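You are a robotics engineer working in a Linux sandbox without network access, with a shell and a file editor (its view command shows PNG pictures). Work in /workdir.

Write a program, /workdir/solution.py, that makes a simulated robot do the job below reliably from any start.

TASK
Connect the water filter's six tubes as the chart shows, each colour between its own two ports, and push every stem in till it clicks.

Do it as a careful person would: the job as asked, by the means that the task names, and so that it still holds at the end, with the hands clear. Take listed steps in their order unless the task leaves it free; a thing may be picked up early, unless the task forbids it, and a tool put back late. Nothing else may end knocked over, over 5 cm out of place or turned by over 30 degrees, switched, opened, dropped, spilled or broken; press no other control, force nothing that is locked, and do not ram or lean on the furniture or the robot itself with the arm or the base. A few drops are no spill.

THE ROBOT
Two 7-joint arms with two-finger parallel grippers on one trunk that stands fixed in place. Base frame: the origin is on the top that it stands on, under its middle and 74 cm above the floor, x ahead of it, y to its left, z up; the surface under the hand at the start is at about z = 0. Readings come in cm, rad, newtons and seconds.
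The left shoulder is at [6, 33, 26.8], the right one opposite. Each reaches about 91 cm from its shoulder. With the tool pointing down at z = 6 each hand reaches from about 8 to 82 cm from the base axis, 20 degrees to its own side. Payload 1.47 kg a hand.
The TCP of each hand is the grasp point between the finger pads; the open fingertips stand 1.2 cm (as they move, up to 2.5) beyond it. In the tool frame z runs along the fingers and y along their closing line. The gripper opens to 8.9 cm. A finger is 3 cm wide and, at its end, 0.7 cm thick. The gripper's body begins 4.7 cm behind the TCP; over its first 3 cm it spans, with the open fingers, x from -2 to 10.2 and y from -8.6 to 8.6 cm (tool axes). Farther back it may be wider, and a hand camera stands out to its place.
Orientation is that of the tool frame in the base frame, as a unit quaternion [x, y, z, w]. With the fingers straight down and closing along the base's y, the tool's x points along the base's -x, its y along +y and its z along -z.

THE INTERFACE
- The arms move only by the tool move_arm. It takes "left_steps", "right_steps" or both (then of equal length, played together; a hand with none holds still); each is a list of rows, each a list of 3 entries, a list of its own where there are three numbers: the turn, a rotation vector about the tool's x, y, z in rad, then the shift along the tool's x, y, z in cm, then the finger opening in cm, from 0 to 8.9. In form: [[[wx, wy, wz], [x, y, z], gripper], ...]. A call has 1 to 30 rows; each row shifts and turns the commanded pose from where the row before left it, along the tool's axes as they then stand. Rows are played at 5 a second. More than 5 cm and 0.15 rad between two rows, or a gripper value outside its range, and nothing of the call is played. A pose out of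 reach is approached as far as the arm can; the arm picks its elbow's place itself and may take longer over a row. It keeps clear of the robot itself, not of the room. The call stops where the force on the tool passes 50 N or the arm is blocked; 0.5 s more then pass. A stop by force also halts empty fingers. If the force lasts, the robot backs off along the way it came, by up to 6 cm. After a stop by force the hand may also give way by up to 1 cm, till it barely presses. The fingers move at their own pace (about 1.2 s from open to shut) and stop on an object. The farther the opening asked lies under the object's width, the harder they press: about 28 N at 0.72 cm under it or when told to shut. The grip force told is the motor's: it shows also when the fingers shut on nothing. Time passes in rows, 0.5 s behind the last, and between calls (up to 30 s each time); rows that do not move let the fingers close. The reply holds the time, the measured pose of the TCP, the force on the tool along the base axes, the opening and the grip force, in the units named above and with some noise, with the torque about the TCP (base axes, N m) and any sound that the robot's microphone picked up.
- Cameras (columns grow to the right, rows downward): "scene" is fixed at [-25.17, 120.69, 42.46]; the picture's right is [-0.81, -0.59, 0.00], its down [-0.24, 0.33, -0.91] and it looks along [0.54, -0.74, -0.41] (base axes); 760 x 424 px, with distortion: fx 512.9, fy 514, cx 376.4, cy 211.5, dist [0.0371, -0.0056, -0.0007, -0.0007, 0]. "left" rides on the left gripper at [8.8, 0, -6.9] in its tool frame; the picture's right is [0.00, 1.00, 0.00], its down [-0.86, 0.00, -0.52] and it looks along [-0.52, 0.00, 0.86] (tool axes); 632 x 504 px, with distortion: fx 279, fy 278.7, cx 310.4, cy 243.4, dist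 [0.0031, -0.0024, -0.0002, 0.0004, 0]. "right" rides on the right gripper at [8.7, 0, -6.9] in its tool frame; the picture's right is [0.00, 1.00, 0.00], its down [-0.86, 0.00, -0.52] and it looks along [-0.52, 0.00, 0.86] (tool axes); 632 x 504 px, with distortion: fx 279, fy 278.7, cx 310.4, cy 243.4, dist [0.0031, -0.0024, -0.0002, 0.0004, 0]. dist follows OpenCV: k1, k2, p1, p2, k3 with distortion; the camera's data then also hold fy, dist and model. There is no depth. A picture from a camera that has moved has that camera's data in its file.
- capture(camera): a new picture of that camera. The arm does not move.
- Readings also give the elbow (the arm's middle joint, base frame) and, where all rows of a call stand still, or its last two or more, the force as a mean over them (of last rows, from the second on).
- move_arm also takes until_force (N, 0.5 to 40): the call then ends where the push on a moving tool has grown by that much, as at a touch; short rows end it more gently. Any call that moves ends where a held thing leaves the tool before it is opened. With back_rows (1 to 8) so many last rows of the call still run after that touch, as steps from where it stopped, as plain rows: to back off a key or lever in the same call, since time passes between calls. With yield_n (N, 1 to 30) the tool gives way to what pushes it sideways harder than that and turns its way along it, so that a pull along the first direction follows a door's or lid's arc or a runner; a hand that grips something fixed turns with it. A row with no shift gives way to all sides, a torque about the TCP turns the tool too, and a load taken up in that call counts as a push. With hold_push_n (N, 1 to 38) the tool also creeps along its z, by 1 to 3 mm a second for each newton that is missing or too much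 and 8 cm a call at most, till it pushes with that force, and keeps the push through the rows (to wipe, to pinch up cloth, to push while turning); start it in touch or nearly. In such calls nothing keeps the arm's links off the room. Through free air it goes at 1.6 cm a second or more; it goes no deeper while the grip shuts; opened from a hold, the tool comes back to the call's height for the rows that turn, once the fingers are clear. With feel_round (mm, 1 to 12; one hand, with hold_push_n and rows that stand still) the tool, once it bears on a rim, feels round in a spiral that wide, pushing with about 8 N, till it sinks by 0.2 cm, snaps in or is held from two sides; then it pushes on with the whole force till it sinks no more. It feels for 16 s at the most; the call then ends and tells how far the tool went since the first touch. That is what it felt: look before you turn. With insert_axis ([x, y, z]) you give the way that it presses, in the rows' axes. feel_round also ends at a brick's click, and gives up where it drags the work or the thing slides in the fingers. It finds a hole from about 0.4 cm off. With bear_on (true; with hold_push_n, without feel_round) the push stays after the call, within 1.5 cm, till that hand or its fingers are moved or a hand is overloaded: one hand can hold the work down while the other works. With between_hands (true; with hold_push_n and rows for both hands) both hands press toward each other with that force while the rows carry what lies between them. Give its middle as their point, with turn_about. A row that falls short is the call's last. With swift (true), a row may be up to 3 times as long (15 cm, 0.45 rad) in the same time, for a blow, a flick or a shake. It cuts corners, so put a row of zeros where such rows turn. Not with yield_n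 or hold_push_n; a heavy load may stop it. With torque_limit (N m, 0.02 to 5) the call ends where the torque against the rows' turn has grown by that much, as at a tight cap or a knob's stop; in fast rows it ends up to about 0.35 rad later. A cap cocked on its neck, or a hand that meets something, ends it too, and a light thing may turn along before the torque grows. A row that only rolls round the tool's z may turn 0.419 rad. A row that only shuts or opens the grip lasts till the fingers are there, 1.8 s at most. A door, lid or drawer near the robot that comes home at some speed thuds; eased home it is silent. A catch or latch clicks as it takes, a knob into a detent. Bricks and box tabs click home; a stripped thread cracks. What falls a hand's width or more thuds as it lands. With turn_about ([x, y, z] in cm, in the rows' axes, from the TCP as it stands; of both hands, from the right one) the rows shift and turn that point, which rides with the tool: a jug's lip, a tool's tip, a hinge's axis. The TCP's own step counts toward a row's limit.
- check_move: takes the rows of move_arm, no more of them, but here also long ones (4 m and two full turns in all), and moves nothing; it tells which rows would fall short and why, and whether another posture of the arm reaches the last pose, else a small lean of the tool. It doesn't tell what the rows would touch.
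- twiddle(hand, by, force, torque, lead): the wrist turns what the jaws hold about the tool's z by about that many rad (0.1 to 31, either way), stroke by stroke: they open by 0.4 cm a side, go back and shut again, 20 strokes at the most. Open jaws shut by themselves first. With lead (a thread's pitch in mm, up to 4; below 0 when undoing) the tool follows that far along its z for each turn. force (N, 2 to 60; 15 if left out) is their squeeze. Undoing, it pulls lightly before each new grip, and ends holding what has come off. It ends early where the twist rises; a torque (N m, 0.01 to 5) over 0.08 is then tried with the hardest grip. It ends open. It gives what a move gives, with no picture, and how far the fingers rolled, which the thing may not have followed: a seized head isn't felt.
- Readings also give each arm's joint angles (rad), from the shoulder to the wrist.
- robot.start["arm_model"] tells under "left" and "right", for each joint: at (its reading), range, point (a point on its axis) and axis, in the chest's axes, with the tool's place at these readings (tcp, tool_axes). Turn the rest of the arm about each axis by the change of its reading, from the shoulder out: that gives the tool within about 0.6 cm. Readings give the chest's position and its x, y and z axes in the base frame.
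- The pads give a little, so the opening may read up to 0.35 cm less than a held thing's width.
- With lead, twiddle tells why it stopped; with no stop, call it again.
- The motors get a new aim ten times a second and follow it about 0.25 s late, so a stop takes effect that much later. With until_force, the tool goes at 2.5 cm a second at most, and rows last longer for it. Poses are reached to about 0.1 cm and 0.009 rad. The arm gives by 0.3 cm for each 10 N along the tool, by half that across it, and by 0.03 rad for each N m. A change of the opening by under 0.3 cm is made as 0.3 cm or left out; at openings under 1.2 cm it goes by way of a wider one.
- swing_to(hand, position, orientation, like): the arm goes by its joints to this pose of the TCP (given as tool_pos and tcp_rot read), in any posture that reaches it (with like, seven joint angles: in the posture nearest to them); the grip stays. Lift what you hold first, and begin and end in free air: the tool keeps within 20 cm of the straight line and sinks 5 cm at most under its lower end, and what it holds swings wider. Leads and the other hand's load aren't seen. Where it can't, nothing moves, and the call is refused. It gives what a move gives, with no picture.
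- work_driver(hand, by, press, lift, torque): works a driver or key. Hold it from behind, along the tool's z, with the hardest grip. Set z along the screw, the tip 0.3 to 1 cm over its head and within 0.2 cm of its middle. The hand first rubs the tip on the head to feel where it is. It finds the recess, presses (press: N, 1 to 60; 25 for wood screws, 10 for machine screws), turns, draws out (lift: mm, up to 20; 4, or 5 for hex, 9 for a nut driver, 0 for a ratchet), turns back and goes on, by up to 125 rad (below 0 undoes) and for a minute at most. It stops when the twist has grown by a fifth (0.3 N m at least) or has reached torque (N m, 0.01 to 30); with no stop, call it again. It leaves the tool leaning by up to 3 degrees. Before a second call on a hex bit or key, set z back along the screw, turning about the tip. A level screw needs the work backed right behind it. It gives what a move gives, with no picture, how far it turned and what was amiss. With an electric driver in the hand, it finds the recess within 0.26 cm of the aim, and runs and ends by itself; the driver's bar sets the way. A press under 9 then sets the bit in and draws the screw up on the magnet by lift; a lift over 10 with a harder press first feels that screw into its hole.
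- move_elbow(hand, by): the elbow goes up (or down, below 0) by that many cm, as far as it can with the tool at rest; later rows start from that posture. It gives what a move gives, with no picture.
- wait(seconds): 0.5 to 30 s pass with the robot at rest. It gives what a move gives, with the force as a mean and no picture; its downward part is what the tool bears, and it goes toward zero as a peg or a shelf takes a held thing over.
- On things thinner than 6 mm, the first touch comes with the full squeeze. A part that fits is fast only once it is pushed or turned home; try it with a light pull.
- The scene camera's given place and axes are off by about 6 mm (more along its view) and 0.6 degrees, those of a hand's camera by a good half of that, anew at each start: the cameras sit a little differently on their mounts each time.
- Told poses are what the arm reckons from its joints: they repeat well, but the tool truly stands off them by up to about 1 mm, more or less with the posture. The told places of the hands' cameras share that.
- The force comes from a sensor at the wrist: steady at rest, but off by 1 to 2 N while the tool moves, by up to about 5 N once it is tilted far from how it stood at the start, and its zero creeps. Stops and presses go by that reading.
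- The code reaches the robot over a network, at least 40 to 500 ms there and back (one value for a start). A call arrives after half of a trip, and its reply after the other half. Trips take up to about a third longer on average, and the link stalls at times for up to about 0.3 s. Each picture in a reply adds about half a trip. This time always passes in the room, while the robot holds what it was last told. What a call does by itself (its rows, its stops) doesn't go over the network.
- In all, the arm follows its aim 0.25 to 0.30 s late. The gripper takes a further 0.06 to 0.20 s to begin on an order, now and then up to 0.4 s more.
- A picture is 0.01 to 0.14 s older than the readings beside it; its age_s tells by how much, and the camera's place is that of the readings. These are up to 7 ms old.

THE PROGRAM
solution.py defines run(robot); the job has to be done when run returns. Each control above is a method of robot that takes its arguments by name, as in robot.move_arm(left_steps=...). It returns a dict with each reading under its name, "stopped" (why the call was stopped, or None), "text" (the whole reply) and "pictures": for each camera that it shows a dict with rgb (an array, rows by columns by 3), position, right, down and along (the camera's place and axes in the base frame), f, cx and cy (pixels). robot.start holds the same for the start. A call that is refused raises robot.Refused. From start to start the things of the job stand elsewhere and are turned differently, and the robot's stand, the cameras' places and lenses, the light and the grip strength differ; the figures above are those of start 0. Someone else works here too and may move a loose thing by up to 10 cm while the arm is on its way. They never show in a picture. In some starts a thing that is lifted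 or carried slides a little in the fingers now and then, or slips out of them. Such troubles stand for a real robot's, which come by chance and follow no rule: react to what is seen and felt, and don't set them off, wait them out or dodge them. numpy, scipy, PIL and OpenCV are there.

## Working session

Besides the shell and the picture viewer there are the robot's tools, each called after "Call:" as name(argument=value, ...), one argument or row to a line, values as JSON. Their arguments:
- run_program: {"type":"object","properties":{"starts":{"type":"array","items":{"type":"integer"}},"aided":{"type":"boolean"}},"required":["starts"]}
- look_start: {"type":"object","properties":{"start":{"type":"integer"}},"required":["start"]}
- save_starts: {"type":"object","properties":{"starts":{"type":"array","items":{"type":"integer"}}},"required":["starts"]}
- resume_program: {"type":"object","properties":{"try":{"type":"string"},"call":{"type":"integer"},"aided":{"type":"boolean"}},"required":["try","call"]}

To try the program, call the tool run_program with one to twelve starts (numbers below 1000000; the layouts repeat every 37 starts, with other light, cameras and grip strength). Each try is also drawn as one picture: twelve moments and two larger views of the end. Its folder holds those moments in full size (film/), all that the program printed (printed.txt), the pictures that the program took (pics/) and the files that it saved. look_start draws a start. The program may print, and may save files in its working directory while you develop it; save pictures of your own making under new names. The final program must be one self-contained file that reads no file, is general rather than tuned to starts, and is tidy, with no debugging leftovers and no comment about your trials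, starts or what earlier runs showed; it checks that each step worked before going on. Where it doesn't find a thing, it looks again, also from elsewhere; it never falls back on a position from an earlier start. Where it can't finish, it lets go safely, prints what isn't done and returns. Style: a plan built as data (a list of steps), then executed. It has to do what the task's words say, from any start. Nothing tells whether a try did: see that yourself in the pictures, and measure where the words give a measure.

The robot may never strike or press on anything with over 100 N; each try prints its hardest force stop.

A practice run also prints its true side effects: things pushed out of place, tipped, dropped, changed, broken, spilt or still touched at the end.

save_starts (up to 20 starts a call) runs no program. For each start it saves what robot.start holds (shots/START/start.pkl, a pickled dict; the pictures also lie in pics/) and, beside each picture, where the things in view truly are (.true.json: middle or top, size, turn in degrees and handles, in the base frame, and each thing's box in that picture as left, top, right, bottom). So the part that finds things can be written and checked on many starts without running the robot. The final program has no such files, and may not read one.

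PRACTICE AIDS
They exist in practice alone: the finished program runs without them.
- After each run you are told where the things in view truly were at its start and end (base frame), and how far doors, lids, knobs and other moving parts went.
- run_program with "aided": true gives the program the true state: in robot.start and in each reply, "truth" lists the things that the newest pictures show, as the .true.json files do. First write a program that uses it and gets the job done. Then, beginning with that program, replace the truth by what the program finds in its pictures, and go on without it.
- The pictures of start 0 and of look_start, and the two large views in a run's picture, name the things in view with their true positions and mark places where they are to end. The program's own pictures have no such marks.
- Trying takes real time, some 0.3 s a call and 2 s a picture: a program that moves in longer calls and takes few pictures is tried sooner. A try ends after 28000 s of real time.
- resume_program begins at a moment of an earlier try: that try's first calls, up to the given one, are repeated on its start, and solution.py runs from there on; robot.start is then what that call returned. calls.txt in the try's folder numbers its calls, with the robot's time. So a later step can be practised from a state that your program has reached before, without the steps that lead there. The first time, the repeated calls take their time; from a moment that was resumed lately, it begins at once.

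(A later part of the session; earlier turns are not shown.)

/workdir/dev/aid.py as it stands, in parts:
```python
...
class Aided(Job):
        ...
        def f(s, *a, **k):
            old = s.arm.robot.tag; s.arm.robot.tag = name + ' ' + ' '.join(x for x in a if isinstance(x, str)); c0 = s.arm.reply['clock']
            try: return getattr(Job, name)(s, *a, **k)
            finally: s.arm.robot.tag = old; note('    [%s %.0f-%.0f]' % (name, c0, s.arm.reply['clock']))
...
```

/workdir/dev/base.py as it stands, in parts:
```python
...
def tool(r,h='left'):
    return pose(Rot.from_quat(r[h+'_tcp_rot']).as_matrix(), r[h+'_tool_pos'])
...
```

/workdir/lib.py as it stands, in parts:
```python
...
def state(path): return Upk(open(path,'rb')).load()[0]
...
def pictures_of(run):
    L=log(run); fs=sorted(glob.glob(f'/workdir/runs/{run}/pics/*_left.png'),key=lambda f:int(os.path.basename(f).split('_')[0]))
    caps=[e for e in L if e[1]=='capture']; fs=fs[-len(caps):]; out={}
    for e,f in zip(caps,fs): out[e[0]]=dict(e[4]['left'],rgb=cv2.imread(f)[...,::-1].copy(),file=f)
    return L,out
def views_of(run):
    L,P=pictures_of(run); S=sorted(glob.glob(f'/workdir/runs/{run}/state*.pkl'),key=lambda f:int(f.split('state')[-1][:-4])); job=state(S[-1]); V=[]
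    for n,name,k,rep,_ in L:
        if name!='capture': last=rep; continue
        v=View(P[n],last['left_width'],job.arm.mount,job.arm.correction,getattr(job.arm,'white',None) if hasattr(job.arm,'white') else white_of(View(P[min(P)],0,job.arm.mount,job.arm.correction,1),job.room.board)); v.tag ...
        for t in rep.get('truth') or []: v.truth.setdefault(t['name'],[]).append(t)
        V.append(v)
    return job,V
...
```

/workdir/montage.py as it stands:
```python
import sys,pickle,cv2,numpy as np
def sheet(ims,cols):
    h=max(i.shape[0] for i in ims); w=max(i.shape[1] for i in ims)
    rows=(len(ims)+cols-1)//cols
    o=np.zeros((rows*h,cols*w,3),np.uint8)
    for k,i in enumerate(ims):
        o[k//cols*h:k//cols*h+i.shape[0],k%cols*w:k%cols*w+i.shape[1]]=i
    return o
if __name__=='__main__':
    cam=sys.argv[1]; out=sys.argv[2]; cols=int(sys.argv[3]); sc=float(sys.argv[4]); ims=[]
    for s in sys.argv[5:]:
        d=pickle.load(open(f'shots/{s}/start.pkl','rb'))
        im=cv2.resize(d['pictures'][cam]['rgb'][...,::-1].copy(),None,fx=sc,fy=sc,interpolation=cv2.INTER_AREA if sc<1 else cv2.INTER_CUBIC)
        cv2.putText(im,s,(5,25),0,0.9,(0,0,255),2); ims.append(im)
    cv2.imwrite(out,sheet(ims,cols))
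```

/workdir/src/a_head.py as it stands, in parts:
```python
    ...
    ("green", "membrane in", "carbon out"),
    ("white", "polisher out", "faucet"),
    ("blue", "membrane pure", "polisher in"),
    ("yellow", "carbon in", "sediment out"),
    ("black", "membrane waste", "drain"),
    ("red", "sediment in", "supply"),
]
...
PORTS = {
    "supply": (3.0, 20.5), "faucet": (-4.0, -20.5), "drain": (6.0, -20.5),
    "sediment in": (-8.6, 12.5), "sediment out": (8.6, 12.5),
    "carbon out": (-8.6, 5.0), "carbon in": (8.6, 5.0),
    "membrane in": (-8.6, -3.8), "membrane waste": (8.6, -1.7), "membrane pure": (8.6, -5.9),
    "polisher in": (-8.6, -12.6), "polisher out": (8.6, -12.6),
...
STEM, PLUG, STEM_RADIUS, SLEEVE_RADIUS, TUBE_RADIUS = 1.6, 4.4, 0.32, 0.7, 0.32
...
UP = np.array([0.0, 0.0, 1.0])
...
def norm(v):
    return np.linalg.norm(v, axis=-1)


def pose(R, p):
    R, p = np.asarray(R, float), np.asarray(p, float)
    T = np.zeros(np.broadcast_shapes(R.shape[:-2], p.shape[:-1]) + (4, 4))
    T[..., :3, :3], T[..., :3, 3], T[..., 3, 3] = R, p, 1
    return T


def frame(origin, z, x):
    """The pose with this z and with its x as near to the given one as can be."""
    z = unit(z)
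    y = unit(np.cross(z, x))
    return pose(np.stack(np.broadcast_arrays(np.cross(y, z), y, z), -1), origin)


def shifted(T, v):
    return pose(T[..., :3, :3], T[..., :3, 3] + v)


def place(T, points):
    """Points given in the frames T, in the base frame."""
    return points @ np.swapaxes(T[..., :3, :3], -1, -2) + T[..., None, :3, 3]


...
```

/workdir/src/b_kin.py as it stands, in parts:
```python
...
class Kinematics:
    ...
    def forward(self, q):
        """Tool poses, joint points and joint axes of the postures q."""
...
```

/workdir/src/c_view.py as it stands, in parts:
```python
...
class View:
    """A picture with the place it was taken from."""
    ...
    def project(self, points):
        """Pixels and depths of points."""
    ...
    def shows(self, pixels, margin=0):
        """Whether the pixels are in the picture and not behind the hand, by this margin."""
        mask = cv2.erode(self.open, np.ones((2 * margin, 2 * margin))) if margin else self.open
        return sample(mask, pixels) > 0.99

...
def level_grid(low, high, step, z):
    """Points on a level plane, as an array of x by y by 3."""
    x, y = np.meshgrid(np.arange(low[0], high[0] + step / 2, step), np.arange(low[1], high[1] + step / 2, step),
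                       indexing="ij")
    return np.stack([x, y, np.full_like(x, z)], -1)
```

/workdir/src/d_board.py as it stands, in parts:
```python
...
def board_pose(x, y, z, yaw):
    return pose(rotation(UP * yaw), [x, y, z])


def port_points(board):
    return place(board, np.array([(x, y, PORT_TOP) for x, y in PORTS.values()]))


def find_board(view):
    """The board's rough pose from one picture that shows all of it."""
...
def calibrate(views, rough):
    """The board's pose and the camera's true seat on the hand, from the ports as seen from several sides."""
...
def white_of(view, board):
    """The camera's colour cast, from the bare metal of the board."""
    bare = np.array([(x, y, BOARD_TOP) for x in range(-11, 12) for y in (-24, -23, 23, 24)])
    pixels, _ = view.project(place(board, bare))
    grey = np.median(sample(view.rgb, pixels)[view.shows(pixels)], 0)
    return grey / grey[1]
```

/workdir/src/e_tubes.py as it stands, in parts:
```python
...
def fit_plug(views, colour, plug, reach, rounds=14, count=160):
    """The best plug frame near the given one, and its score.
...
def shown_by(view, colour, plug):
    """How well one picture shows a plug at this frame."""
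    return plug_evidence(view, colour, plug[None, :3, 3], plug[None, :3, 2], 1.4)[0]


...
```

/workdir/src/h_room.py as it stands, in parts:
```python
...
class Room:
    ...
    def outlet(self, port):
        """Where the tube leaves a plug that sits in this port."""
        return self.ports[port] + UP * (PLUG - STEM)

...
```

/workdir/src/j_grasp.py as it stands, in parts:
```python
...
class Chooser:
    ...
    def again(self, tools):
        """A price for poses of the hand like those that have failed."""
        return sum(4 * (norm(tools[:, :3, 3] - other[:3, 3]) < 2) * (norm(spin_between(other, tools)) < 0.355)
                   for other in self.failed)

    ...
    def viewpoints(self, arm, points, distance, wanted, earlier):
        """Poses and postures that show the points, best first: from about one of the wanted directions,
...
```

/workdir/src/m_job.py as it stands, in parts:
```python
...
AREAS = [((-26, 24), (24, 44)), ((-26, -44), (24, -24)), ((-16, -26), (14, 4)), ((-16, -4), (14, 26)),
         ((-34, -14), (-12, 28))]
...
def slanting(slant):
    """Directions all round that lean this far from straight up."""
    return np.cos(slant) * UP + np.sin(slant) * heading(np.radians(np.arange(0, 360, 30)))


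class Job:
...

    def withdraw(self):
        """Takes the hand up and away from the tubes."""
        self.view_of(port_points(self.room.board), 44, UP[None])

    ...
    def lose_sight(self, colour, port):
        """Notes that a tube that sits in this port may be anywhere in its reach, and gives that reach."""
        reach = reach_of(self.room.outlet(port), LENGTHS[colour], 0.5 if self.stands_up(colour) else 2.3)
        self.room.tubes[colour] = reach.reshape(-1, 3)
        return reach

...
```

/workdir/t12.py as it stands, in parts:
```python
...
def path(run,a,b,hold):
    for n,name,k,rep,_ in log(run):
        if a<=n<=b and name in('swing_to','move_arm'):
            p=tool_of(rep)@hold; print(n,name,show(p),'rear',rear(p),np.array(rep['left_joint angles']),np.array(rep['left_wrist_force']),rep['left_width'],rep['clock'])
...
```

```bash
cd /workdir; export OMP_NUM_THREADS=1 OPENBLAS_NUM_THREADS=1; cat > t55.py <<'E'
from lib import *
import lib
run='020_start23'
V=views_of(run); V=V[0] if isinstance(V,tuple) else V
S=sorted(glob.glob(f'runs/{run}/state*.pkl'),key=lambda f:int(f.split('state')[-1][:-4]))
job=state(S[1]); job.arm.view=V[3]; room=job.room
job.chooser.failed=[job.arm.pose]; print(job.chooser.again(np.array([job.arm.pose,shifted(job.arm.pose,UP*3)]))); job.chooser.failed=[]
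def report(name,points,dist,wanted):
    eyes=[]
    for k in range(3):
        t=time.time(); tool,q=job.chooser.viewpoints(job.arm,points,dist,wanted,eyes)[0]; eye=(tool@job.arm.mount)[:3,3]; eyes.append(eye)
        px,_=job.arm.view.project(place(job.arm.view.tool@np.linalg.inv(tool),points)); P=job.arm.kinematics.forward(q[None])[1][0]
        print(name,k,'eye',eye.round(0),'shown %.2f'%job.arm.view.shows(px).mean(),'q',q.round(1),'wrist off %.0f'%norm(P[5,:2]-P[0,:2]),'%.1fs'%(time.time()-t))
for i,a in enumerate(AREAS): report('area%d'%i,place(room.board,level_grid(*a,10,1).reshape(-1,3)),35,slanting(.3))
for c,p in (('blue','membrane pure'),('black','membrane waste'),('white','polisher out'),('red','sediment in')):
    reach=np.r_[job.lose_sight(c,p)[::3,4::5,::3].reshape(-1,3),[room.outlet(p)]]; report(c,reach,40,slanting(.4)); room.tubes.pop(c)
report('withdraw',port_points(room.board),44,UP[None])
E
python3 t55.py
```

```text
Traceback (most recent call last):
  File "/workdir/t55.py", line 6, in <module>
    job=state(S[1]); job.arm.view=V[3]; room=job.room
                                  ~^^^
TypeError: 'Aided' object is not subscriptable
```

```bash
cd /workdir; export OMP_NUM_THREADS=1 OPENBLAS_NUM_THREADS=1; sed -i 's/V=views_of(run); V=V\[0\] if isinstance(V,tuple) else V/V=[x for x in views_of(run) if isinstance(x,list) and isinstance(x[0],View)][0]/' t55.py; python3 t55.py
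```

```text
[4 0]
area0 0 eye [21. 87. 35.] shown 1.00 q [-1.5 -0.1  0.2  2.1  0.3  1.   0.2] wrist off 38 0.3s
area0 1 eye [40. 82. 35.] shown 1.00 q [-0.9  0.2  0.2  1.7 -0.5  1.3  0.9] wrist off 46 0.3s
area0 2 eye [31. 65. 32.] shown 1.00 q [-1.  -0.1 -0.   2.1 -0.1  1.  -2.5] wrist off 37 0.4s
area1 0 eye [21. 19. 35.] shown 1.00 q [ 0.4 -0.9  0.5  2.6  0.1  1.3  2.4] wrist off 20 0.3s
area1 1 eye [40.  9. 35.] shown 1.00 q [-0.2 -0.3  0.5  2.2  0.3  1.5 -1.3] wrist off 32 0.3s
area1 2 eye [38. 28. 32.] shown 1.00 q [-0.8 -0.5  0.8  2.2  0.5  1.6  1.4] wrist off 31 0.3s
area2 0 eye [31. 24. 41.] shown 1.00 q [-0.3 -0.8  0.2  2.4  0.1  1.6 -1.7] wrist off 17 0.3s
area2 1 eye [13. 47. 38.] shown 1.00 q [ 0.8 -1.6 -0.6  2.4 -0.6  2.  -2.8] wrist off 22 0.4s
area2 2 eye [57. 26. 32.] shown 1.00 q [-0.1  0.2  0.5  1.6 -0.3  1.8  0.4] wrist off 45 0.4s
area3 0 eye [10. 59. 38.] shown 1.00 q [-1.  -0.7 -0.1  2.4  0.1  1.4  2. ] wrist off 20 0.4s
area3 1 eye [30. 79. 38.] shown 1.00 q [-1.4  0.   0.4  1.7  0.1  1.6  0.5] wrist off 41 0.3s
area3 2 eye [50. 59. 38.] shown 1.00 q [-0.7 -0.   0.2  1.7 -0.1  1.6 -0.6] wrist off 40 0.3s
area4 0 eye [-2. 59. 35.] shown 1.00 q [-1.3 -0.7 -0.2  2.5 -0.1  1.5  1.7] wrist off 21 0.3s
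area4 1 eye [21. 62. 32.] shown 1.00 q [-1.   0.1  0.2  2.1 -0.3  1.7  2.4] wrist off 40 0.3s
area4 2 eye [15. 39. 32.] shown 1.00 q [-0.9 -1.   0.7  2.7 -0.   1.6  2.6] wrist off 20 0.4s
blue 0 eye [40. 27. 61.] shown 1.00 q [-0.1 -0.1  0.7  1.4 -0.6  2.1  1.9] wrist off 35 0.3s
blue 1 eye [26. 50. 61.] shown 0.95 q [-0.8 -0.3  0.2  1.4  0.2  2.   2.1] wrist off 22 0.4s
blue 2 eye [40. 70. 53.] shown 0.95 q [-1.1  0.2  0.1  1.   0.5  2.2  0.4] wrist off 40 0.8s
black 0 eye [40. 31. 61.] shown 1.00 q [-0.1 -0.2  0.6  1.5 -0.5  2.   1.8] wrist off 32 0.3s
black 1 eye [21. 46. 60.] shown 0.95 q [-1.  -0.6  0.2  1.6  0.3  1.9  2.4] wrist off 16 0.4s
black 2 eye [40. 62. 61.] shown 0.95 q [-1.1  0.1  0.6  0.9  0.1  2.2  1.1] wrist off 33 1.0s
white 0 eye [33. 42. 61.] shown 1.00 q [-0.5 -0.1  0.3  1.2  0.1  2.1  2.4] wrist off 28 0.4s
white 1 eye [30. 19. 58.] shown 0.97 q [-1.2 -0.8  1.1  1.4  0.1  2.   2.5] wrist off 37 0.3s
white 2 eye [40. 63. 52.] shown 1.00 q [-1.   0.6 -0.   0.9  0.7  2.4 -2.2] wrist off 54 0.5s
red 0 eye [30. 47. 59.] shown 1.00 q [-1.  -0.3  0.7  1.6 -0.4  2.   2.2] wrist off 32 0.4s
red 1 eye [16. 67. 61.] shown 1.00 q [-1.  -0.1 -0.   1.2 -0.   2.1  1.6] wrist off 28 0.5s
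red 2 eye [-8. 48. 57.] shown 1.00 q [-1.2 -0.8 -0.4  1.7  0.1  2.   2.1] wrist off 17 0.5s
withdraw 0 eye [31. 48. 50.] shown 1.00 q [-1.2 -0.3  0.7  1.7  0.   1.9  2.6] wrist off 34 0.2s
withdraw 1 eye [13. 58. 45.] shown 1.00 q [-1.  -0.5 -0.1  2.   0.2  1.8  2. ] wrist off 25 0.3s
withdraw 2 eye [21. 30. 45.] shown 1.00 q [-0.5 -1.   0.6  2.3 -0.   1.7  2.6] wrist off 22 0.2s
```

Call:
run_program(
  starts=[300,301,302,303,304,305,306,307,308,309,310,311],
  aided=false,
)

```text
start 300: the program ran to its end; ended at 1038 s after 652 calls; force stops 0; side effects: none; picture: runs/026_start300/film.png
truly, at the start (base frame, cm): red tube middle [47.9, 82.0, 0.4]; red stem plug middle [35.4, 80.0, 0.7], turned 99.0 degrees; red stem plug middle [60.4, 84.1, 0.7], turned 99.0 degrees; yellow tube middle [37.6, 11.0, 0.5]; yellow stem plug middle [26.9, 10.2, 0.7], turned 95.0 degrees; yellow stem plug middle [48.3, 11.8, 0.7], turned 95.0 degrees; green tube middle [38.8, 86.8, 0.5]; green stem plug middle [28.3, 88.8, 0.7], turned 79.0 degrees; green stem plug middle [49.3, 84.7, 0.7], turned 79.0 degrees; blue tube middle [31.5, 19.4, 0.4]; blue stem plug middle [16.8, 19.4, 0.7], turned 90.0 degrees; blue stem plug middle [46.2, 19.5, 0.7], turned 90.0 degrees; black tube middle [26.8, 77.9, 0.4]; black stem plug middle [12.1, 78.4, 0.7], turned 88.0 degrees; black stem plug middle [41.5, 77.3, 0.7], turned 88.0 degrees; white tube middle [24.8, 15.0, 0.4]
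truly, at the end (base frame, cm): red tube middle [33.4, 64.2, 12.9]; red stem plug middle [39.2, 68.5, 6.8], turned -25.0 degrees; red stem plug middle [27.6, 60.5, 6.8], turned -121.0 degrees; yellow tube middle [44.8, 57.2, 12.7]; yellow stem plug middle [44.8, 53.1, 6.8], turned -167.0 degrees; yellow stem plug middle [44.8, 60.6, 6.8], turned -173.0 degrees; green tube middle [27.7, 48.5, 12.5]; green stem plug middle [27.6, 44.2, 6.8], turned 44.0 degrees; green stem plug middle [27.6, 53.0, 6.8], turned -44.0 degrees; blue tube middle [36.1, 38.8, 13.2]; blue stem plug middle [44.7, 42.1, 6.8], turned -31.0 degrees; blue stem plug middle [27.6, 35.4, 6.8], turned -31.0 degrees; black tube middle [43.5, 36.9, 13.1]; black stem plug middle [44.8, 46.3, 6.8], turned -17.0 degrees; black stem plug middle [42.2, 27.5, 6.8], turned -7.0 degrees; white tube middle [38.5, 31.3, 12.7]
All twelve stems have clicked home.

start 301: the program ran to its end; ended at 1524 s after 849 calls; force stops 0; side effects: none; picture: runs/026_start301/film.png
truly, at the start (base frame, cm): red tube middle [24.9, 77.2, 0.4]; red stem plug middle [12.2, 76.0, 0.7], turned 95.0 degrees; red stem plug middle [37.5, 78.4, 0.7], turned 95.0 degrees; yellow tube middle [24.2, 7.7, 0.5]; yellow stem plug middle [34.8, 8.7, 0.7], turned 95.0 degrees; green tube middle [37.1, 84.5, 0.5]; green stem plug middle [26.6, 82.9, 0.7], turned 99.0 degrees; green stem plug middle [47.7, 86.1, 0.7], turned 99.0 degrees; blue tube middle [38.9, 20.5, 0.4]; blue stem plug middle [24.3, 19.2, 0.7], turned 95.0 degrees; blue stem plug middle [53.6, 21.9, 0.7], turned 95.0 degrees; black tube middle [39.6, 73.2, 1.4]; black stem plug middle [25.0, 71.0, 1.9], turned 100.0 degrees; black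 stem plug middle [54.2, 74.8, 0.7], turned 95.0 degrees; white tube middle [31.6, 12.6, 0.4]; white stem plug middle [18.9, 12.7, 0.7], turned 90.0 degrees
truly, at the end (base frame, cm): red tube middle [33.4, 64.3, 12.9]; red stem plug middle [27.6, 60.5, 6.8], turned 59.0 degrees; red stem plug middle [39.2, 68.5, 6.8], turned 156.0 degrees; yellow tube middle [45.0, 57.1, 12.6]; yellow stem plug middle [44.8, 53.0, 6.8], turned -166.0 degrees; yellow stem plug middle [44.8, 60.6, 6.8], turned -167.0 degrees; green tube middle [27.7, 48.6, 12.5]; green stem plug middle [27.6, 44.2, 6.8], turned 44.0 degrees; green stem plug middle [27.6, 53.0, 6.8], turned 0.0 degrees; blue tube middle [36.1, 38.8, 13.2]; blue stem plug middle [44.7, 42.1, 6.8], turned -33.0 degrees; blue stem plug middle [27.6, 35.4, 6.8], turned -39.0 degrees; black tube middle [43.5, 36.9, 13.1]; black stem plug middle [44.8, 46.3, 6.8], turned 5.0 degrees; black stem plug middle [42.2, 27.6, 6.8], turned -24.0 degrees; white tube middle [38.5, 31.4, 12.8]
plug_in green carbon out membrane in - the plug is not where it was
plug_in black membrane waste drain - the plug is not where it was
plug_in black membrane waste drain - the bore was not found
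All twelve stems have clicked home.

start 302: the program ran to its end; ended at 1030 s after 657 calls; force stops 0; side effects: none; picture: runs/026_start302/film.png
truly, at the start (base frame, cm): red tube middle [25.1, 81.7, 0.4]; red stem plug middle [12.4, 83.1, 0.7], turned 84.0 degrees; red stem plug middle [37.7, 80.3, 0.7], turned 84.0 degrees; yellow tube middle [26.5, 7.9, 0.5]; yellow stem plug middle [37.2, 7.5, 0.7], turned 88.0 degrees; green tube middle [26.6, 85.8, 0.5]; green stem plug middle [15.9, 86.7, 0.7], turned 85.0 degrees; green stem plug middle [37.3, 84.9, 0.7], turned 85.0 degrees; blue tube middle [23.8, 17.7, 0.4]; blue stem plug middle [38.5, 18.3, 0.7], turned 93.0 degrees; black tube middle [21.3, 74.9, 0.4]; black stem plug middle [6.6, 74.2, 0.7], turned 93.0 degrees; black stem plug middle [35.9, 75.6, 0.7], turned 93.0 degrees; white tube middle [40.3, 17.4, 0.4]; white stem plug middle [27.7, 15.7, 0.7], turned 98.0 degrees; white stem plug middle [52.9, 19.0, 0.7], turned 98.0 degrees
truly, at the end (base frame, cm): red tube middle [28.4, 64.2, 12.9]; red stem plug middle [34.2, 68.5, 6.8], turned -8.0 degrees; red stem plug middle [22.6, 60.5, 6.8], turned -120.0 degrees; yellow tube middle [39.8, 57.1, 12.7]; yellow stem plug middle [39.8, 53.0, 6.8], turned -170.0 degrees; yellow stem plug middle [39.8, 60.5, 6.8], turned -169.0 degrees; green tube middle [22.7, 48.6, 12.5]; green stem plug middle [22.6, 44.2, 6.8], turned 29.0 degrees; green stem plug middle [22.6, 53.0, 6.8], turned -12.0 degrees; blue tube middle [31.2, 38.5, 13.2]; blue stem plug middle [39.8, 42.1, 6.8], turned -33.0 degrees; blue stem plug middle [22.6, 35.4, 6.8], turned -113.0 degrees; black tube middle [38.5, 36.9, 13.1]; black stem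 plug middle [39.8, 46.3, 6.8], turned -17.0 degrees; black stem plug middle [37.2, 27.5, 6.8], turned -5.0 degrees; white tube middle [33.4, 31.6, 12.7]
All twelve stems have clicked home.

start 303: the program ran to its end; ended at 1162 s after 683 calls; force stops 0; side effects: none; picture: runs/026_start303/film.png
truly, at the start (base frame, cm): red tube middle [36.8, 84.8, 0.4]; red stem plug middle [24.3, 83.1, 0.7], turned 98.0 degrees; red stem plug middle [49.3, 87.2, 0.7], turned 103.0 degrees; yellow tube middle [38.9, 7.1, 0.5]; yellow stem plug middle [28.4, 9.4, 0.7], turned 78.0 degrees; yellow stem plug middle [49.4, 4.9, 0.7], turned 78.0 degrees; green tube middle [22.3, 79.3, 0.7]; green stem plug middle [13.2, 73.7, 0.7], turned 122.0 degrees; green stem plug middle [31.1, 85.4, 1.1], turned 123.0 degrees; blue tube middle [41.7, 21.7, 0.4]; blue stem plug middle [27.1, 19.6, 0.7], turned 98.0 degrees; blue stem plug middle [56.2, 23.8, 0.7], turned 98.0 degrees; black tube middle [43.9, 78.3, 0.4]; black stem plug middle [29.4, 76.3, 0.7], turned 98.0 degrees; black stem plug middle [58.5, 80.4, 0.7], turned 98.0 degrees; white tube middle [38.3, 16.0, 0.4]
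truly, at the end (base frame, cm): red tube middle [28.3, 64.3, 12.9]; red stem plug middle [34.2, 68.5, 6.8], turned -32.0 degrees; red stem plug middle [22.6, 60.5, 6.8], turned -122.0 degrees; yellow tube middle [39.8, 57.2, 12.7]; yellow stem plug middle [39.8, 53.1, 6.8], turned -168.0 degrees; yellow stem plug middle [39.8, 60.5, 6.8], turned -176.0 degrees; green tube middle [22.5, 48.7, 12.5]; green stem plug middle [22.6, 44.2, 6.8], turned -12.0 degrees; green stem plug middle [22.6, 53.0, 6.8], turned 23.0 degrees; blue tube middle [31.1, 38.7, 13.3]; blue stem plug middle [39.7, 42.1, 6.8], turned -36.0 degrees; blue stem plug middle [22.6, 35.4, 6.8], turned -27.0 degrees; black tube middle [38.5, 36.9, 13.1]; black stem plug middle [37.2, 27.5, 6.8], turned 171.0 degrees; black stem plug middle [39.8, 46.3, 6.8], turned 166.0 degrees; white tube middle [33.5, 31.3, 12.8]
All twelve stems have clicked home.

start 304: the program ran to its end; ended at 1133 s after 654 calls; force stops 0; side effects: none; picture: runs/026_start304/film.png
truly, at the start (base frame, cm): red tube middle [25.5, 81.5, 0.4]; red stem plug middle [12.9, 83.4, 0.7], turned 82.0 degrees; red stem plug middle [38.1, 79.6, 0.7], turned 82.0 degrees; yellow tube middle [21.0, 15.1, 0.5]; yellow stem plug middle [31.6, 14.1, 0.7], turned 86.0 degrees; green tube middle [39.4, 83.9, 0.5]; green stem plug middle [28.7, 84.1, 0.7], turned 88.0 degrees; green stem plug middle [50.1, 83.6, 0.7], turned 88.0 degrees; blue tube middle [41.3, 19.2, 0.4]; blue stem plug middle [26.6, 20.2, 0.7], turned 86.0 degrees; blue stem plug middle [56.0, 18.2, 0.7], turned 86.0 degrees; black tube middle [38.2, 75.6, 0.4]; black stem plug middle [23.7, 77.8, 0.7], turned 81.0 degrees; black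 stem plug middle [52.8, 73.8, 0.7], turned 84.0 degrees; white tube middle [36.1, 11.6, 0.4]; white stem plug middle [24.3, 6.9, 0.7], turned 112.0 degrees
truly, at the end (base frame, cm): red tube middle [28.4, 64.2, 12.9]; red stem plug middle [34.2, 68.5, 6.8], turned -27.0 degrees; red stem plug middle [22.6, 60.5, 6.8], turned -123.0 degrees; yellow tube middle [39.8, 57.2, 12.7]; yellow stem plug middle [39.8, 53.0, 6.8], turned -163.0 degrees; yellow stem plug middle [39.8, 60.5, 6.8], turned -177.0 degrees; green tube middle [22.7, 48.6, 12.5]; green stem plug middle [22.6, 53.0, 6.8], turned 161.0 degrees; green stem plug middle [22.6, 44.2, 6.8], turned -153.0 degrees; blue tube middle [31.2, 38.7, 13.2]; blue stem plug middle [39.8, 42.1, 6.8], turned -30.0 degrees; blue stem plug middle [22.6, 35.4, 6.8], turned -40.0 degrees; black tube middle [38.5, 36.9, 13.1]; black stem plug middle [39.8, 46.3, 6.8], turned -15.0 degrees; black stem plug middle [37.2, 27.5, 6.8], turned -13.0 degrees; white tube middle [33.5, 31.3, 12.7]
All twelve stems have clicked home.

start 305: the program ran to its end; ended at 1056 s after 668 calls; force stops 0; side effects: none; picture: runs/026_start305/film.png
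truly, at the start (base frame, cm): red tube middle [33.6, 80.7, 0.4]; red stem plug middle [21.0, 78.9, 0.7], turned 100.0 degrees; red stem plug middle [46.2, 82.2, 0.7], turned 95.0 degrees; yellow tube middle [39.6, 7.9, 0.5]; yellow stem plug middle [28.9, 8.0, 0.7], turned 89.0 degrees; yellow stem plug middle [50.3, 7.8, 0.7], turned 89.0 degrees; green tube middle [41.4, 89.5, 0.5]; green stem plug middle [30.7, 90.3, 0.7], turned 85.0 degrees; green stem plug middle [52.1, 89.0, 0.7], turned 89.0 degrees; blue tube middle [38.3, 20.8, 0.4]; blue stem plug middle [23.6, 19.5, 0.7], turned 95.0 degrees; blue stem plug middle [52.9, 22.1, 0.7], turned 95.0 degrees; black tube middle [37.1, 77.7, 0.4]; black stem plug middle [22.4, 77.5, 0.7], turned 91.0 degrees; black stem plug middle [51.8, 78.0, 0.7], turned 91.0 degrees; white tube middle [34.5, 12.5, 0.4]
truly, at the end (base frame, cm): red tube middle [28.4, 64.2, 12.9]; red stem plug middle [34.2, 68.5, 6.8], turned -18.0 degrees; red stem plug middle [22.6, 60.5, 6.8], turned -119.0 degrees; yellow tube middle [39.9, 57.3, 12.6]; yellow stem plug middle [39.8, 53.1, 6.8], turned -175.0 degrees; yellow stem plug middle [39.8, 60.5, 6.8], turned -153.0 degrees; green tube middle [22.7, 48.6, 12.5]; green stem plug middle [22.6, 53.0, 6.8], turned 164.0 degrees; green stem plug middle [22.6, 44.2, 6.8], turned -152.0 degrees; blue tube middle [31.1, 38.8, 13.3]; blue stem plug middle [39.7, 42.1, 6.8], turned -38.0 degrees; blue stem plug middle [22.6, 35.4, 6.8], turned -30.0 degrees; black tube middle [38.5, 36.9, 13.1]; black stem plug middle [37.2, 27.5, 6.8], turned 169.0 degrees; black stem plug middle [39.8, 46.3, 6.8], turned 167.0 degrees; white tube middle [33.5, 31.4, 12.7]
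All twelve stems have clicked home.

start 306: the program ran to its end; ended at 1143 s after 670 calls; force stops 0; side effects: none; picture: runs/026_start306/film.png
truly, at the start (base frame, cm): red tube middle [21.9, 81.5, 0.4]; red stem plug middle [9.3, 79.9, 0.7], turned 98.0 degrees; red stem plug middle [34.4, 83.2, 0.7], turned 98.0 degrees; yellow tube middle [37.1, 8.7, 0.5]; yellow stem plug middle [26.6, 6.5, 0.7], turned 102.0 degrees; yellow stem plug middle [47.5, 10.9, 0.7], turned 102.0 degrees; green tube middle [32.7, 88.3, 0.5]; green stem plug middle [22.0, 88.0, 0.7], turned 92.0 degrees; green stem plug middle [43.4, 88.7, 0.7], turned 92.0 degrees; blue tube middle [26.6, 17.4, 0.4]; blue stem plug middle [41.1, 20.0, 0.7], turned 100.0 degrees; black tube middle [46.1, 77.5, 0.4]; black stem plug middle [31.4, 78.0, 0.7], turned 88.0 degrees; black stem plug middle [60.8, 77.0, 0.7], turned 88.0 degrees; white tube middle [20.1, 19.3, 0.7]; white stem plug middle [32.4, 16.3, 0.8], turned 76.0 degrees
truly, at the end (base frame, cm): red tube middle [28.4, 64.3, 12.9]; red stem plug middle [22.6, 60.5, 6.8], turned 61.0 degrees; red stem plug middle [34.2, 68.5, 6.8], turned 158.0 degrees; yellow tube middle [39.8, 57.4, 12.6]; yellow stem plug middle [39.8, 60.5, 6.8], turned 14.0 degrees; yellow stem plug middle [39.8, 53.1, 6.8], turned 16.0 degrees; green tube middle [22.6, 48.6, 12.5]; green stem plug middle [22.6, 44.2, 6.8], turned 28.0 degrees; green stem plug middle [22.6, 53.0, 6.8], turned -9.0 degrees; blue tube middle [31.1, 38.5, 13.2]; blue stem plug middle [39.7, 42.1, 6.8], turned -32.0 degrees; blue stem plug middle [22.6, 35.4, 6.8], turned -115.0 degrees; black tube middle [38.4, 36.9, 13.1]; black stem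 plug middle [39.8, 46.3, 6.8], turned -18.0 degrees; black stem plug middle [37.2, 27.5, 6.8], turned -7.0 degrees; white tube middle [33.5, 31.2, 12.8]
All twelve stems have clicked home.

start 307: the program ran to its end; ended at 1165 s after 711 calls; force stops 0; side effects: none; picture: runs/026_start307/film.png
truly, at the start (base frame, cm): red tube middle [42.5, 75.2, 0.7]; red stem plug middle [30.4, 78.9, 1.4], turned 74.0 degrees; red stem plug middle [54.7, 71.6, 0.7], turned 73.0 degrees; yellow tube middle [20.6, 6.9, 0.5]; yellow stem plug middle [31.3, 8.2, 0.7], turned 97.0 degrees; green tube middle [38.1, 87.1, 0.5]; green stem plug middle [27.5, 88.5, 0.7], turned 83.0 degrees; green stem plug middle [48.7, 85.8, 0.7], turned 83.0 degrees; blue tube middle [44.9, 20.6, 0.4]; blue stem plug middle [30.2, 19.3, 0.7], turned 95.0 degrees; blue stem plug middle [59.5, 21.9, 0.7], turned 95.0 degrees; black tube middle [33.9, 78.5, 0.4]; black stem plug middle [19.3, 76.7, 0.7], turned 97.0 degrees; black stem plug middle [48.4, 80.3, 0.7], turned 97.0 degrees; white tube middle [39.8, 15.3, 0.4]; white stem plug middle [27.1, 14.3, 0.7], turned 94.0 degrees
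truly, at the end (base frame, cm): red tube middle [28.4, 64.3, 12.9]; red stem plug middle [22.6, 60.5, 6.8], turned 72.0 degrees; red stem plug middle [34.2, 68.5, 6.8], turned 145.0 degrees; yellow tube middle [39.8, 57.4, 12.6]; yellow stem plug middle [39.8, 53.0, 6.8], turned -172.0 degrees; yellow stem plug middle [39.8, 60.5, 6.8], turned -170.0 degrees; green tube middle [22.7, 48.6, 12.5]; green stem plug middle [22.6, 53.0, 6.8], turned 164.0 degrees; green stem plug middle [22.6, 44.2, 6.8], turned -155.0 degrees; blue tube middle [31.2, 38.7, 13.2]; blue stem plug middle [39.8, 42.1, 6.8], turned -27.0 degrees; blue stem plug middle [22.6, 35.4, 6.8], turned -29.0 degrees; black tube middle [38.5, 36.9, 13.1]; black stem plug middle [37.2, 27.5, 6.8], turned 170.0 degrees; black stem plug middle [39.8, 46.3, 6.8], turned 163.0 degrees; white tube middle [33.5, 31.4, 12.7]
All twelve stems have clicked home.

start 308: the program ran to its end; ended at 1082 s after 647 calls; force stops 0; side effects: none; picture: runs/026_start308/film.png
truly, at the start (base frame, cm): red tube middle [25.5, 81.3, 0.4]; red stem plug middle [12.8, 81.6, 0.7], turned 89.0 degrees; red stem plug middle [38.2, 81.0, 0.7], turned 89.0 degrees; yellow tube middle [36.1, 13.5, 0.8]; yellow stem plug middle [25.9, 16.9, 0.7], turned -109.0 degrees; yellow stem plug middle [46.1, 9.8, 0.7], turned -110.0 degrees; green tube middle [23.4, 86.4, 0.5]; green stem plug middle [12.7, 87.0, 0.7], turned 87.0 degrees; green stem plug middle [34.1, 85.8, 0.7], turned 87.0 degrees; blue tube middle [37.2, 20.1, 0.4]; blue stem plug middle [22.6, 18.7, 0.7], turned 95.0 degrees; blue stem plug middle [51.9, 21.5, 0.7], turned 96.0 degrees; black tube middle [38.4, 77.1, 0.4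]; black stem plug middle [23.8, 78.5, 0.7], turned 85.0 degrees; black stem plug middle [53.0, 75.8, 0.7], turned 85.0 degrees; white tube middle [33.9, 11.3, 0.4]
truly, at the end (base frame, cm): red tube middle [28.4, 64.3, 12.9]; red stem plug middle [34.2, 68.5, 6.8], turned -32.0 degrees; red stem plug middle [22.6, 60.5, 6.8], turned -120.0 degrees; yellow tube middle [39.6, 57.2, 12.7]; yellow stem plug middle [39.8, 53.0, 6.8], turned -61.0 degrees; yellow stem plug middle [39.8, 60.5, 6.8], turned 86.0 degrees; green tube middle [22.7, 48.6, 12.5]; green stem plug middle [22.6, 53.0, 6.8], turned 162.0 degrees; green stem plug middle [22.6, 44.2, 6.8], turned -152.0 degrees; blue tube middle [31.2, 38.8, 13.2]; blue stem plug middle [39.8, 42.1, 6.8], turned -33.0 degrees; blue stem plug middle [22.6, 35.4, 6.8], turned -13.0 degrees; black tube middle [38.5, 36.8, 13.1]; black stem plug middle [37.2, 27.5, 6.8], turned 168.0 degrees; black stem plug middle [39.8, 46.3, 6.8], turned 166.0 degrees; white tube middle [33.5, 31.5, 12.7]
All twelve stems have clicked home.

start 309: the program ran to its end; ended at 1065 s after 672 calls; force stops 0; side effects: none; picture: runs/026_start309/film.png
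truly, at the start (base frame, cm): red tube middle [34.5, 80.6, 0.4]; red stem plug middle [21.8, 80.5, 0.7], turned 90.0 degrees; red stem plug middle [47.2, 80.6, 0.7], turned 90.0 degrees; yellow tube middle [21.2, 14.8, 0.7]; yellow stem plug middle [11.1, 18.3, 0.7], turned 71.0 degrees; yellow stem plug middle [31.2, 11.0, 0.7], turned 67.0 degrees; green tube middle [38.4, 84.6, 0.5]; green stem plug middle [27.8, 83.1, 0.7], turned 98.0 degrees; green stem plug middle [49.0, 86.2, 0.7], turned 98.0 degrees; blue tube middle [45.7, 15.9, 0.4]; blue stem plug middle [31.1, 17.9, 0.7], turned 82.0 degrees; blue stem plug middle [60.3, 14.0, 0.7], turned 82.0 degrees; black tube middle [36.4, 76.6, 0.4]; black stem plug middle [21.7, 77.0, 0.7], turned 88.0 degrees; black stem plug middle [51.1, 76.1, 0.7], turned 88.0 degrees; white tube middle [28.4, 14.0, 0.4]
truly, at the end (base frame, cm): red tube middle [33.4, 64.2, 12.9]; red stem plug middle [39.2, 68.5, 6.8], turned -27.0 degrees; red stem plug middle [27.6, 60.5, 6.8], turned -119.0 degrees; yellow tube middle [44.9, 57.3, 12.6]; yellow stem plug middle [44.8, 53.0, 6.8], turned -171.0 degrees; yellow stem plug middle [44.8, 60.5, 6.8], turned -156.0 degrees; green tube middle [27.7, 48.5, 12.5]; green stem plug middle [27.6, 53.0, 6.8], turned 133.0 degrees; green stem plug middle [27.6, 44.2, 6.8], turned -136.0 degrees; blue tube middle [36.2, 38.7, 13.2]; blue stem plug middle [27.6, 35.4, 6.8], turned 142.0 degrees; blue stem plug middle [44.8, 42.1, 6.8], turned 150.0 degrees; black tube middle [43.4, 37.1, 13.1]; black stem plug middle [44.8, 46.3, 6.8], turned -19.0 degrees; black stem plug middle [42.2, 27.5, 6.8], turned 4.0 degrees; white tube middle [38.5, 31.4, 12.7]
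plug_in black drain membrane waste - the free plug could not be taken where it hung
All twelve stems have clicked home.

start 310: the program ran to its end; ended at 1055 s after 663 calls; force stops 0; side effects: none; picture: runs/026_start310/film.png
truly, at the start (base frame, cm): red tube middle [22.7, 77.7, 0.4]; red stem plug middle [10.8, 73.1, 0.7], turned 111.0 degrees; red stem plug middle [34.5, 82.3, 0.7], turned 111.0 degrees; yellow tube middle [37.1, 9.2, 0.5]; yellow stem plug middle [26.6, 11.0, 0.7], turned 80.0 degrees; yellow stem plug middle [47.7, 7.3, 0.7], turned 80.0 degrees; green tube middle [38.7, 88.8, 0.5]; green stem plug middle [28.1, 90.0, 0.7], turned 84.0 degrees; green stem plug middle [49.4, 87.7, 0.7], turned 84.0 degrees; blue tube middle [38.1, 17.5, 0.4]; blue stem plug middle [23.4, 19.0, 0.7], turned 85.0 degrees; blue stem plug middle [52.6, 15.4, 0.7], turned 81.0 degrees; black tube middle [36.5, 80.9, 0.8]; black stem plug middle [22.0, 83.1, 0.7], turned 73.0 degrees; black stem plug middle [51.2, 80.5, 0.7], turned 91.0 degrees; white tube middle [27.5, 12.7, 0.4]
truly, at the end (base frame, cm): red tube middle [28.4, 64.2, 12.9]; red stem plug middle [22.6, 60.5, 6.8], turned 59.0 degrees; red stem plug middle [34.2, 68.5, 6.8], turned 173.0 degrees; yellow tube middle [39.8, 57.1, 12.7]; yellow stem plug middle [39.8, 53.0, 6.8], turned -168.0 degrees; yellow stem plug middle [39.8, 60.5, 6.8], turned -163.0 degrees; green tube middle [22.7, 48.6, 12.5]; green stem plug middle [22.6, 53.0, 6.8], turned 168.0 degrees; green stem plug middle [22.6, 44.2, 6.8], turned -150.0 degrees; blue tube middle [31.2, 38.8, 13.2]; blue stem plug middle [39.8, 42.1, 6.8], turned -35.0 degrees; blue stem plug middle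 [22.6, 35.4, 6.8], turned -8.0 degrees; black tube middle [38.7, 36.7, 13.0]; black stem plug middle [37.2, 27.5, 6.8], turned 88.0 degrees; black stem plug middle [39.8, 46.3, 6.8], turned -120.0 degrees; white tube middle [33.5, 31.3, 12.7]
plug_in white faucet polisher out - the plug is not where it was
All twelve stems have clicked home.

start 311: the program ran to its end; ended at 1258 s after 667 calls; force stops 0; side effects: none; picture: runs/026_start311/film.png
truly, at the start (base frame, cm): red tube middle [20.4, 73.8, 0.4]; red stem plug middle [7.7, 73.0, 0.7], turned 96.0 degrees; red stem plug middle [33.1, 74.0, 0.7], turned 89.0 degrees; yellow tube middle [40.4, 9.1, 0.5]; yellow stem plug middle [29.8, 10.9, 0.7], turned 80.0 degrees; yellow stem plug middle [50.9, 7.2, 0.7], turned 80.0 degrees; green tube middle [38.1, 86.2, 0.5]; green stem plug middle [27.5, 87.8, 0.7], turned 82.0 degrees; green stem plug middle [48.7, 84.7, 0.7], turned 82.0 degrees; blue tube middle [25.4, 19.5, 0.4]; blue stem plug middle [40.0, 19.8, 0.7], turned 91.0 degrees; black tube middle [32.1, 81.7, 0.4]; black stem plug middle [17.4, 82.7, 0.7], turned 86.0 degrees; black stem plug middle [46.7, 80.6, 0.7], turned 85.0 degrees; white tube middle [31.7, 13.4, 0.4]; white stem plug middle [19.4, 16.3, 0.7], turned 77.0 degrees
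truly, at the end (base frame, cm): red tube middle [28.4, 64.2, 12.9]; red stem plug middle [22.6, 60.5, 6.8], turned 57.0 degrees; red stem plug middle [34.2, 68.5, 6.8], turned 157.0 degrees; yellow tube middle [39.8, 57.3, 12.7]; yellow stem plug middle [39.8, 53.0, 6.8], turned -168.0 degrees; yellow stem plug middle [39.8, 60.5, 6.8], turned -167.0 degrees; green tube middle [22.7, 48.6, 12.5]; green stem plug middle [22.6, 53.0, 6.8], turned 162.0 degrees; green stem plug middle [22.6, 44.2, 6.8], turned -150.0 degrees; blue tube middle [31.3, 38.6, 13.3]; blue stem plug middle [39.8, 42.1, 6.8], turned -33.0 degrees; blue stem plug middle [22.6, 35.4, 6.8], turned -57.0 degrees; black tube middle [38.5, 36.9, 13.1]; black stem plug middle [37.2, 27.5, 6.8], turned 172.0 degrees; black stem plug middle [39.8, 46.3, 6.8], turned 167.0 degrees; white tube middle [33.5, 31.2, 12.7]
plug_in white faucet polisher out - the plug is not where it was
All twelve stems have clicked home.
```

View /workdir/runs/026_start301/film.png

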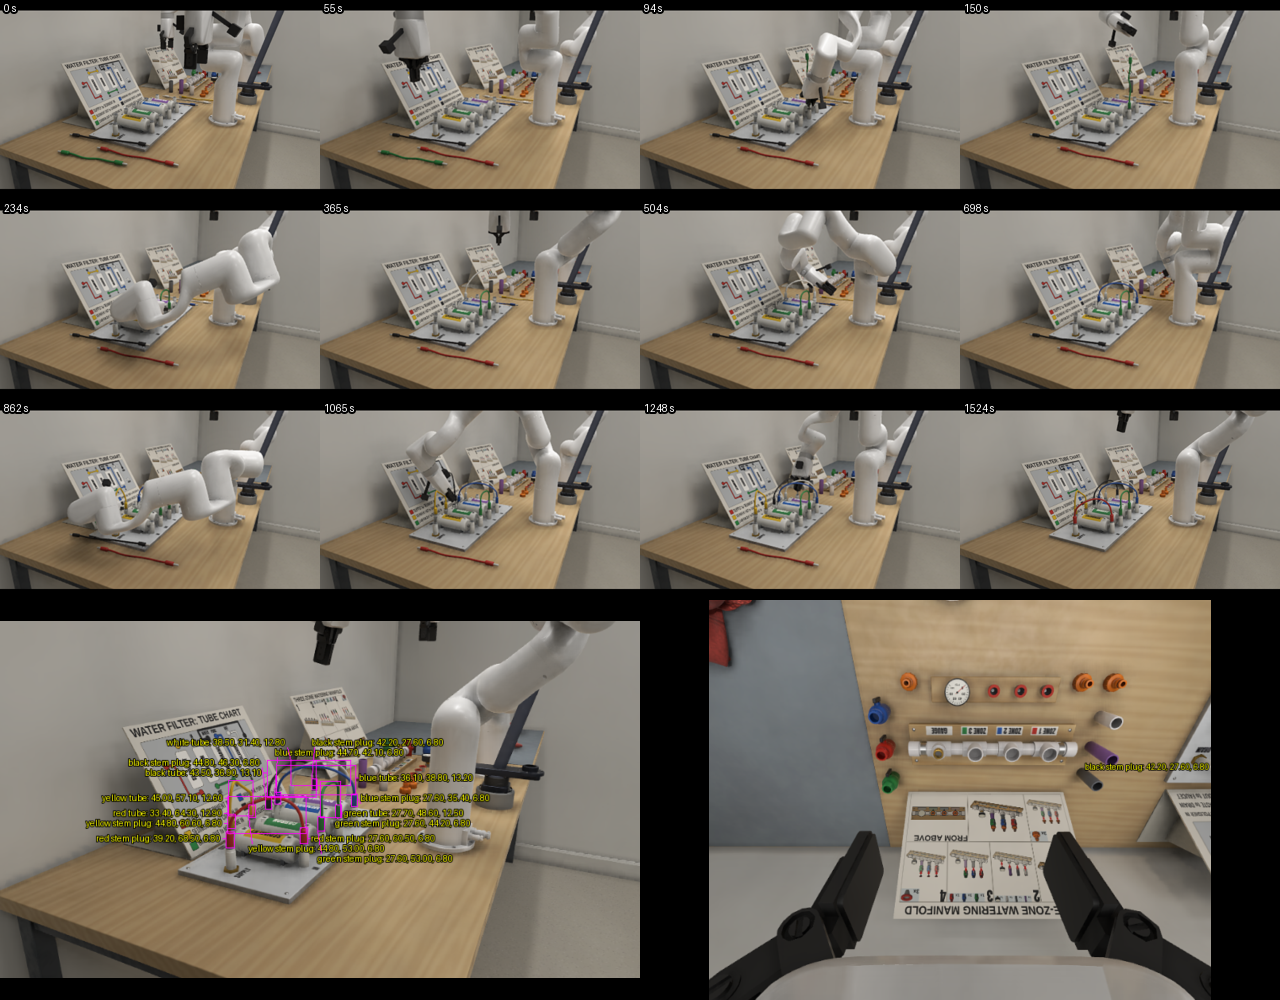

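```bash
cd /workdir; cat montage.py; ls runs/026_start301 runs/026_start301/film; ls runs/026_start301/pics | wc -l; ls runs/026_start301/pics | tail -4; head -5 runs/026_start301/calls.txt; df -h /workdir | tail -1
```

```text
import sys,pickle,cv2,numpy as np
def sheet(ims,cols):
    h=max(i.shape[0] for i in ims); w=max(i.shape[1] for i in ims)
    rows=(len(ims)+cols-1)//cols
    o=np.zeros((rows*h,cols*w,3),np.uint8)
    for k,i in enumerate(ims):
        o[k//cols*h:k//cols*h+i.shape[0],k%cols*w:k%cols*w+i.shape[1]]=i
    return o
if __name__=='__main__':
    cam=sys.argv[1]; out=sys.argv[2]; cols=int(sys.argv[3]); sc=float(sys.argv[4]); ims=[]
    for s in sys.argv[5:]:
        d=pickle.load(open(f'shots/{s}/start.pkl','rb'))
        im=cv2.resize(d['pictures'][cam]['rgb'][...,::-1].copy(),None,fx=sc,fy=sc,interpolation=cv2.INTER_AREA if sc<1 else cv2.INTER_CUBIC)
        cv2.putText(im,s,(5,25),0,0.9,(0,0,255),2); ims.append(im)
    cv2.imwrite(out,sheet(ims,cols))
runs/026_start301:
calls.txt
film
film.png
pics
printed.txt
solution.py

runs/026_start301/film:
00_0s.png
01_55s.png
02_94s.png
03_150s.png
04_234s.png
05_365s.png
06_504s.png
07_698s.png
08_862s.png
09_1065s.png
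10_1248s.png
11_1524s.png
192
910_left.json
910_left.png
913_left.json
913_left.png
1 1.2 s move_arm
2 2.2 s move_elbow
3 6.1 s move_arm
4 9.2 s move_arm
5 10.4 s wait
/dev/vda        252G  6.9G   75G   9% /
```

```bash
cd /workdir; export OMP_NUM_THREADS=1; cat > endcheck.py <<'E'
from lib import *
import json
def load(f):
    d=json.load(open(f[:-4]+'.json')); d=dict(d); d['rgb']=cv2.imread(f)[...,::-1].copy(); return d
ims=[]
for run in sys.argv[2:]:
    s=int(run.split('start')[1]); fs=sorted(glob.glob(f'runs/{run}/pics/*_left.png'),key=lambda f:int(os.path.basename(f).split('_')[0]))
    fs=[f for f in fs if not os.path.basename(f).startswith('000')]
    mount=pose(frame([0,0,0],[-0.52,0,0.86],[0,1,0])[:3,:3],[8.8,0,-6.9])
    V=[View(load(f),0,mount,np.eye(4),1) for f in fs]
    rough=find_board(V[0]); w=white_of(V[0],board_pose(*rough)); board,corr=calibrate(V[2:8],rough)
    last=[View(load(f),0,mount,corr,w) for f in fs[-4:]]; P=dict(zip(PORTS,port_points(board))); out=[]
    tiles=[]
    for port in ('polisher out','faucet'):
        plug,sc=fit_plug(last[:3],'white',frame(P[port]-UP*STEM,-UP,[1,0,0]),(0.2,0.2,0.6,0.04,0.04)); out.append('%s: middle z %.2f (score %.2f)'%(port,plug[2,3]+2.2,sc))
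        v=max(last[:3],key=lambda v:shown_by(v,'white',plug)); c=v.project(P[port]+UP*0.8)[0]; up=v.project(P[port]+UP*2)[0]-c
        M=cv2.getRotationMatrix2D(tuple(map(float,c)),np.degrees(np.arctan2(up[0],-up[1])),2.4); M[:,2]+=np.array([55,60])-c
        tiles.append(cv2.warpAffine(np.clip(v.rgb,0,255).astype(np.uint8)[...,::-1].copy(),M,(110,120),flags=cv2.INTER_CUBIC))
    print(s,*out)
    v=last[-1]; c=v.project(board[:3,3]+UP*8)[0]; up=v.project(board[:3,3]+UP*8+[5,0,0])[0]-c
    M=cv2.getRotationMatrix2D(tuple(map(float,c)),np.degrees(np.arctan2(up[0],-up[1])),0.95); M[:,2]+=np.array([180,120])-c
    im=cv2.warpAffine(cv2.imread(fs[-1]),M,(360,240),flags=cv2.INTER_CUBIC); im=np.concatenate([im,np.concatenate(tiles,0)],1); cv2.putText(im,str(s),(3,20),0,0.7,(0,0,255),2); ims.append(im)
cv2.imwrite(sys.argv[1],sheet(ims,3))
E
sed -i 's/^if __name__ in.*//' endcheck.py; python3 endcheck.py v/end026.png $(cd runs; ls -d 026_*) 2>&1 | grep -v "^board"
```

```text
300 polisher out: middle z 6.93 (score 0.31) faucet: middle z 6.85 (score 0.36)
301 polisher out: middle z 7.04 (score 0.31) faucet: middle z 6.84 (score 0.32)
302 polisher out: middle z 6.67 (score 0.31) faucet: middle z 7.08 (score 0.29)
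303 polisher out: middle z 7.35 (score 0.31) faucet: middle z 6.89 (score 0.30)
304 polisher out: middle z 6.86 (score 0.30) faucet: middle z 7.02 (score 0.30)
305 polisher out: middle z 6.91 (score 0.34) faucet: middle z 6.76 (score 0.35)
306 polisher out: middle z 6.75 (score 0.30) faucet: middle z 7.06 (score 0.27)
307 polisher out: middle z 6.62 (score 0.30) faucet: middle z 7.06 (score 0.30)
308 polisher out: middle z 7.31 (score 0.29) faucet: middle z 6.91 (score 0.29)
309 polisher out: middle z 6.93 (score 0.34) faucet: middle z 6.74 (score 0.33)
310 polisher out: middle z 7.59 (score 0.35) faucet: middle z 6.75 (score 0.33)
311 polisher out: middle z 7.25 (score 0.30) faucet: middle z 7.13 (score 0.27)
```

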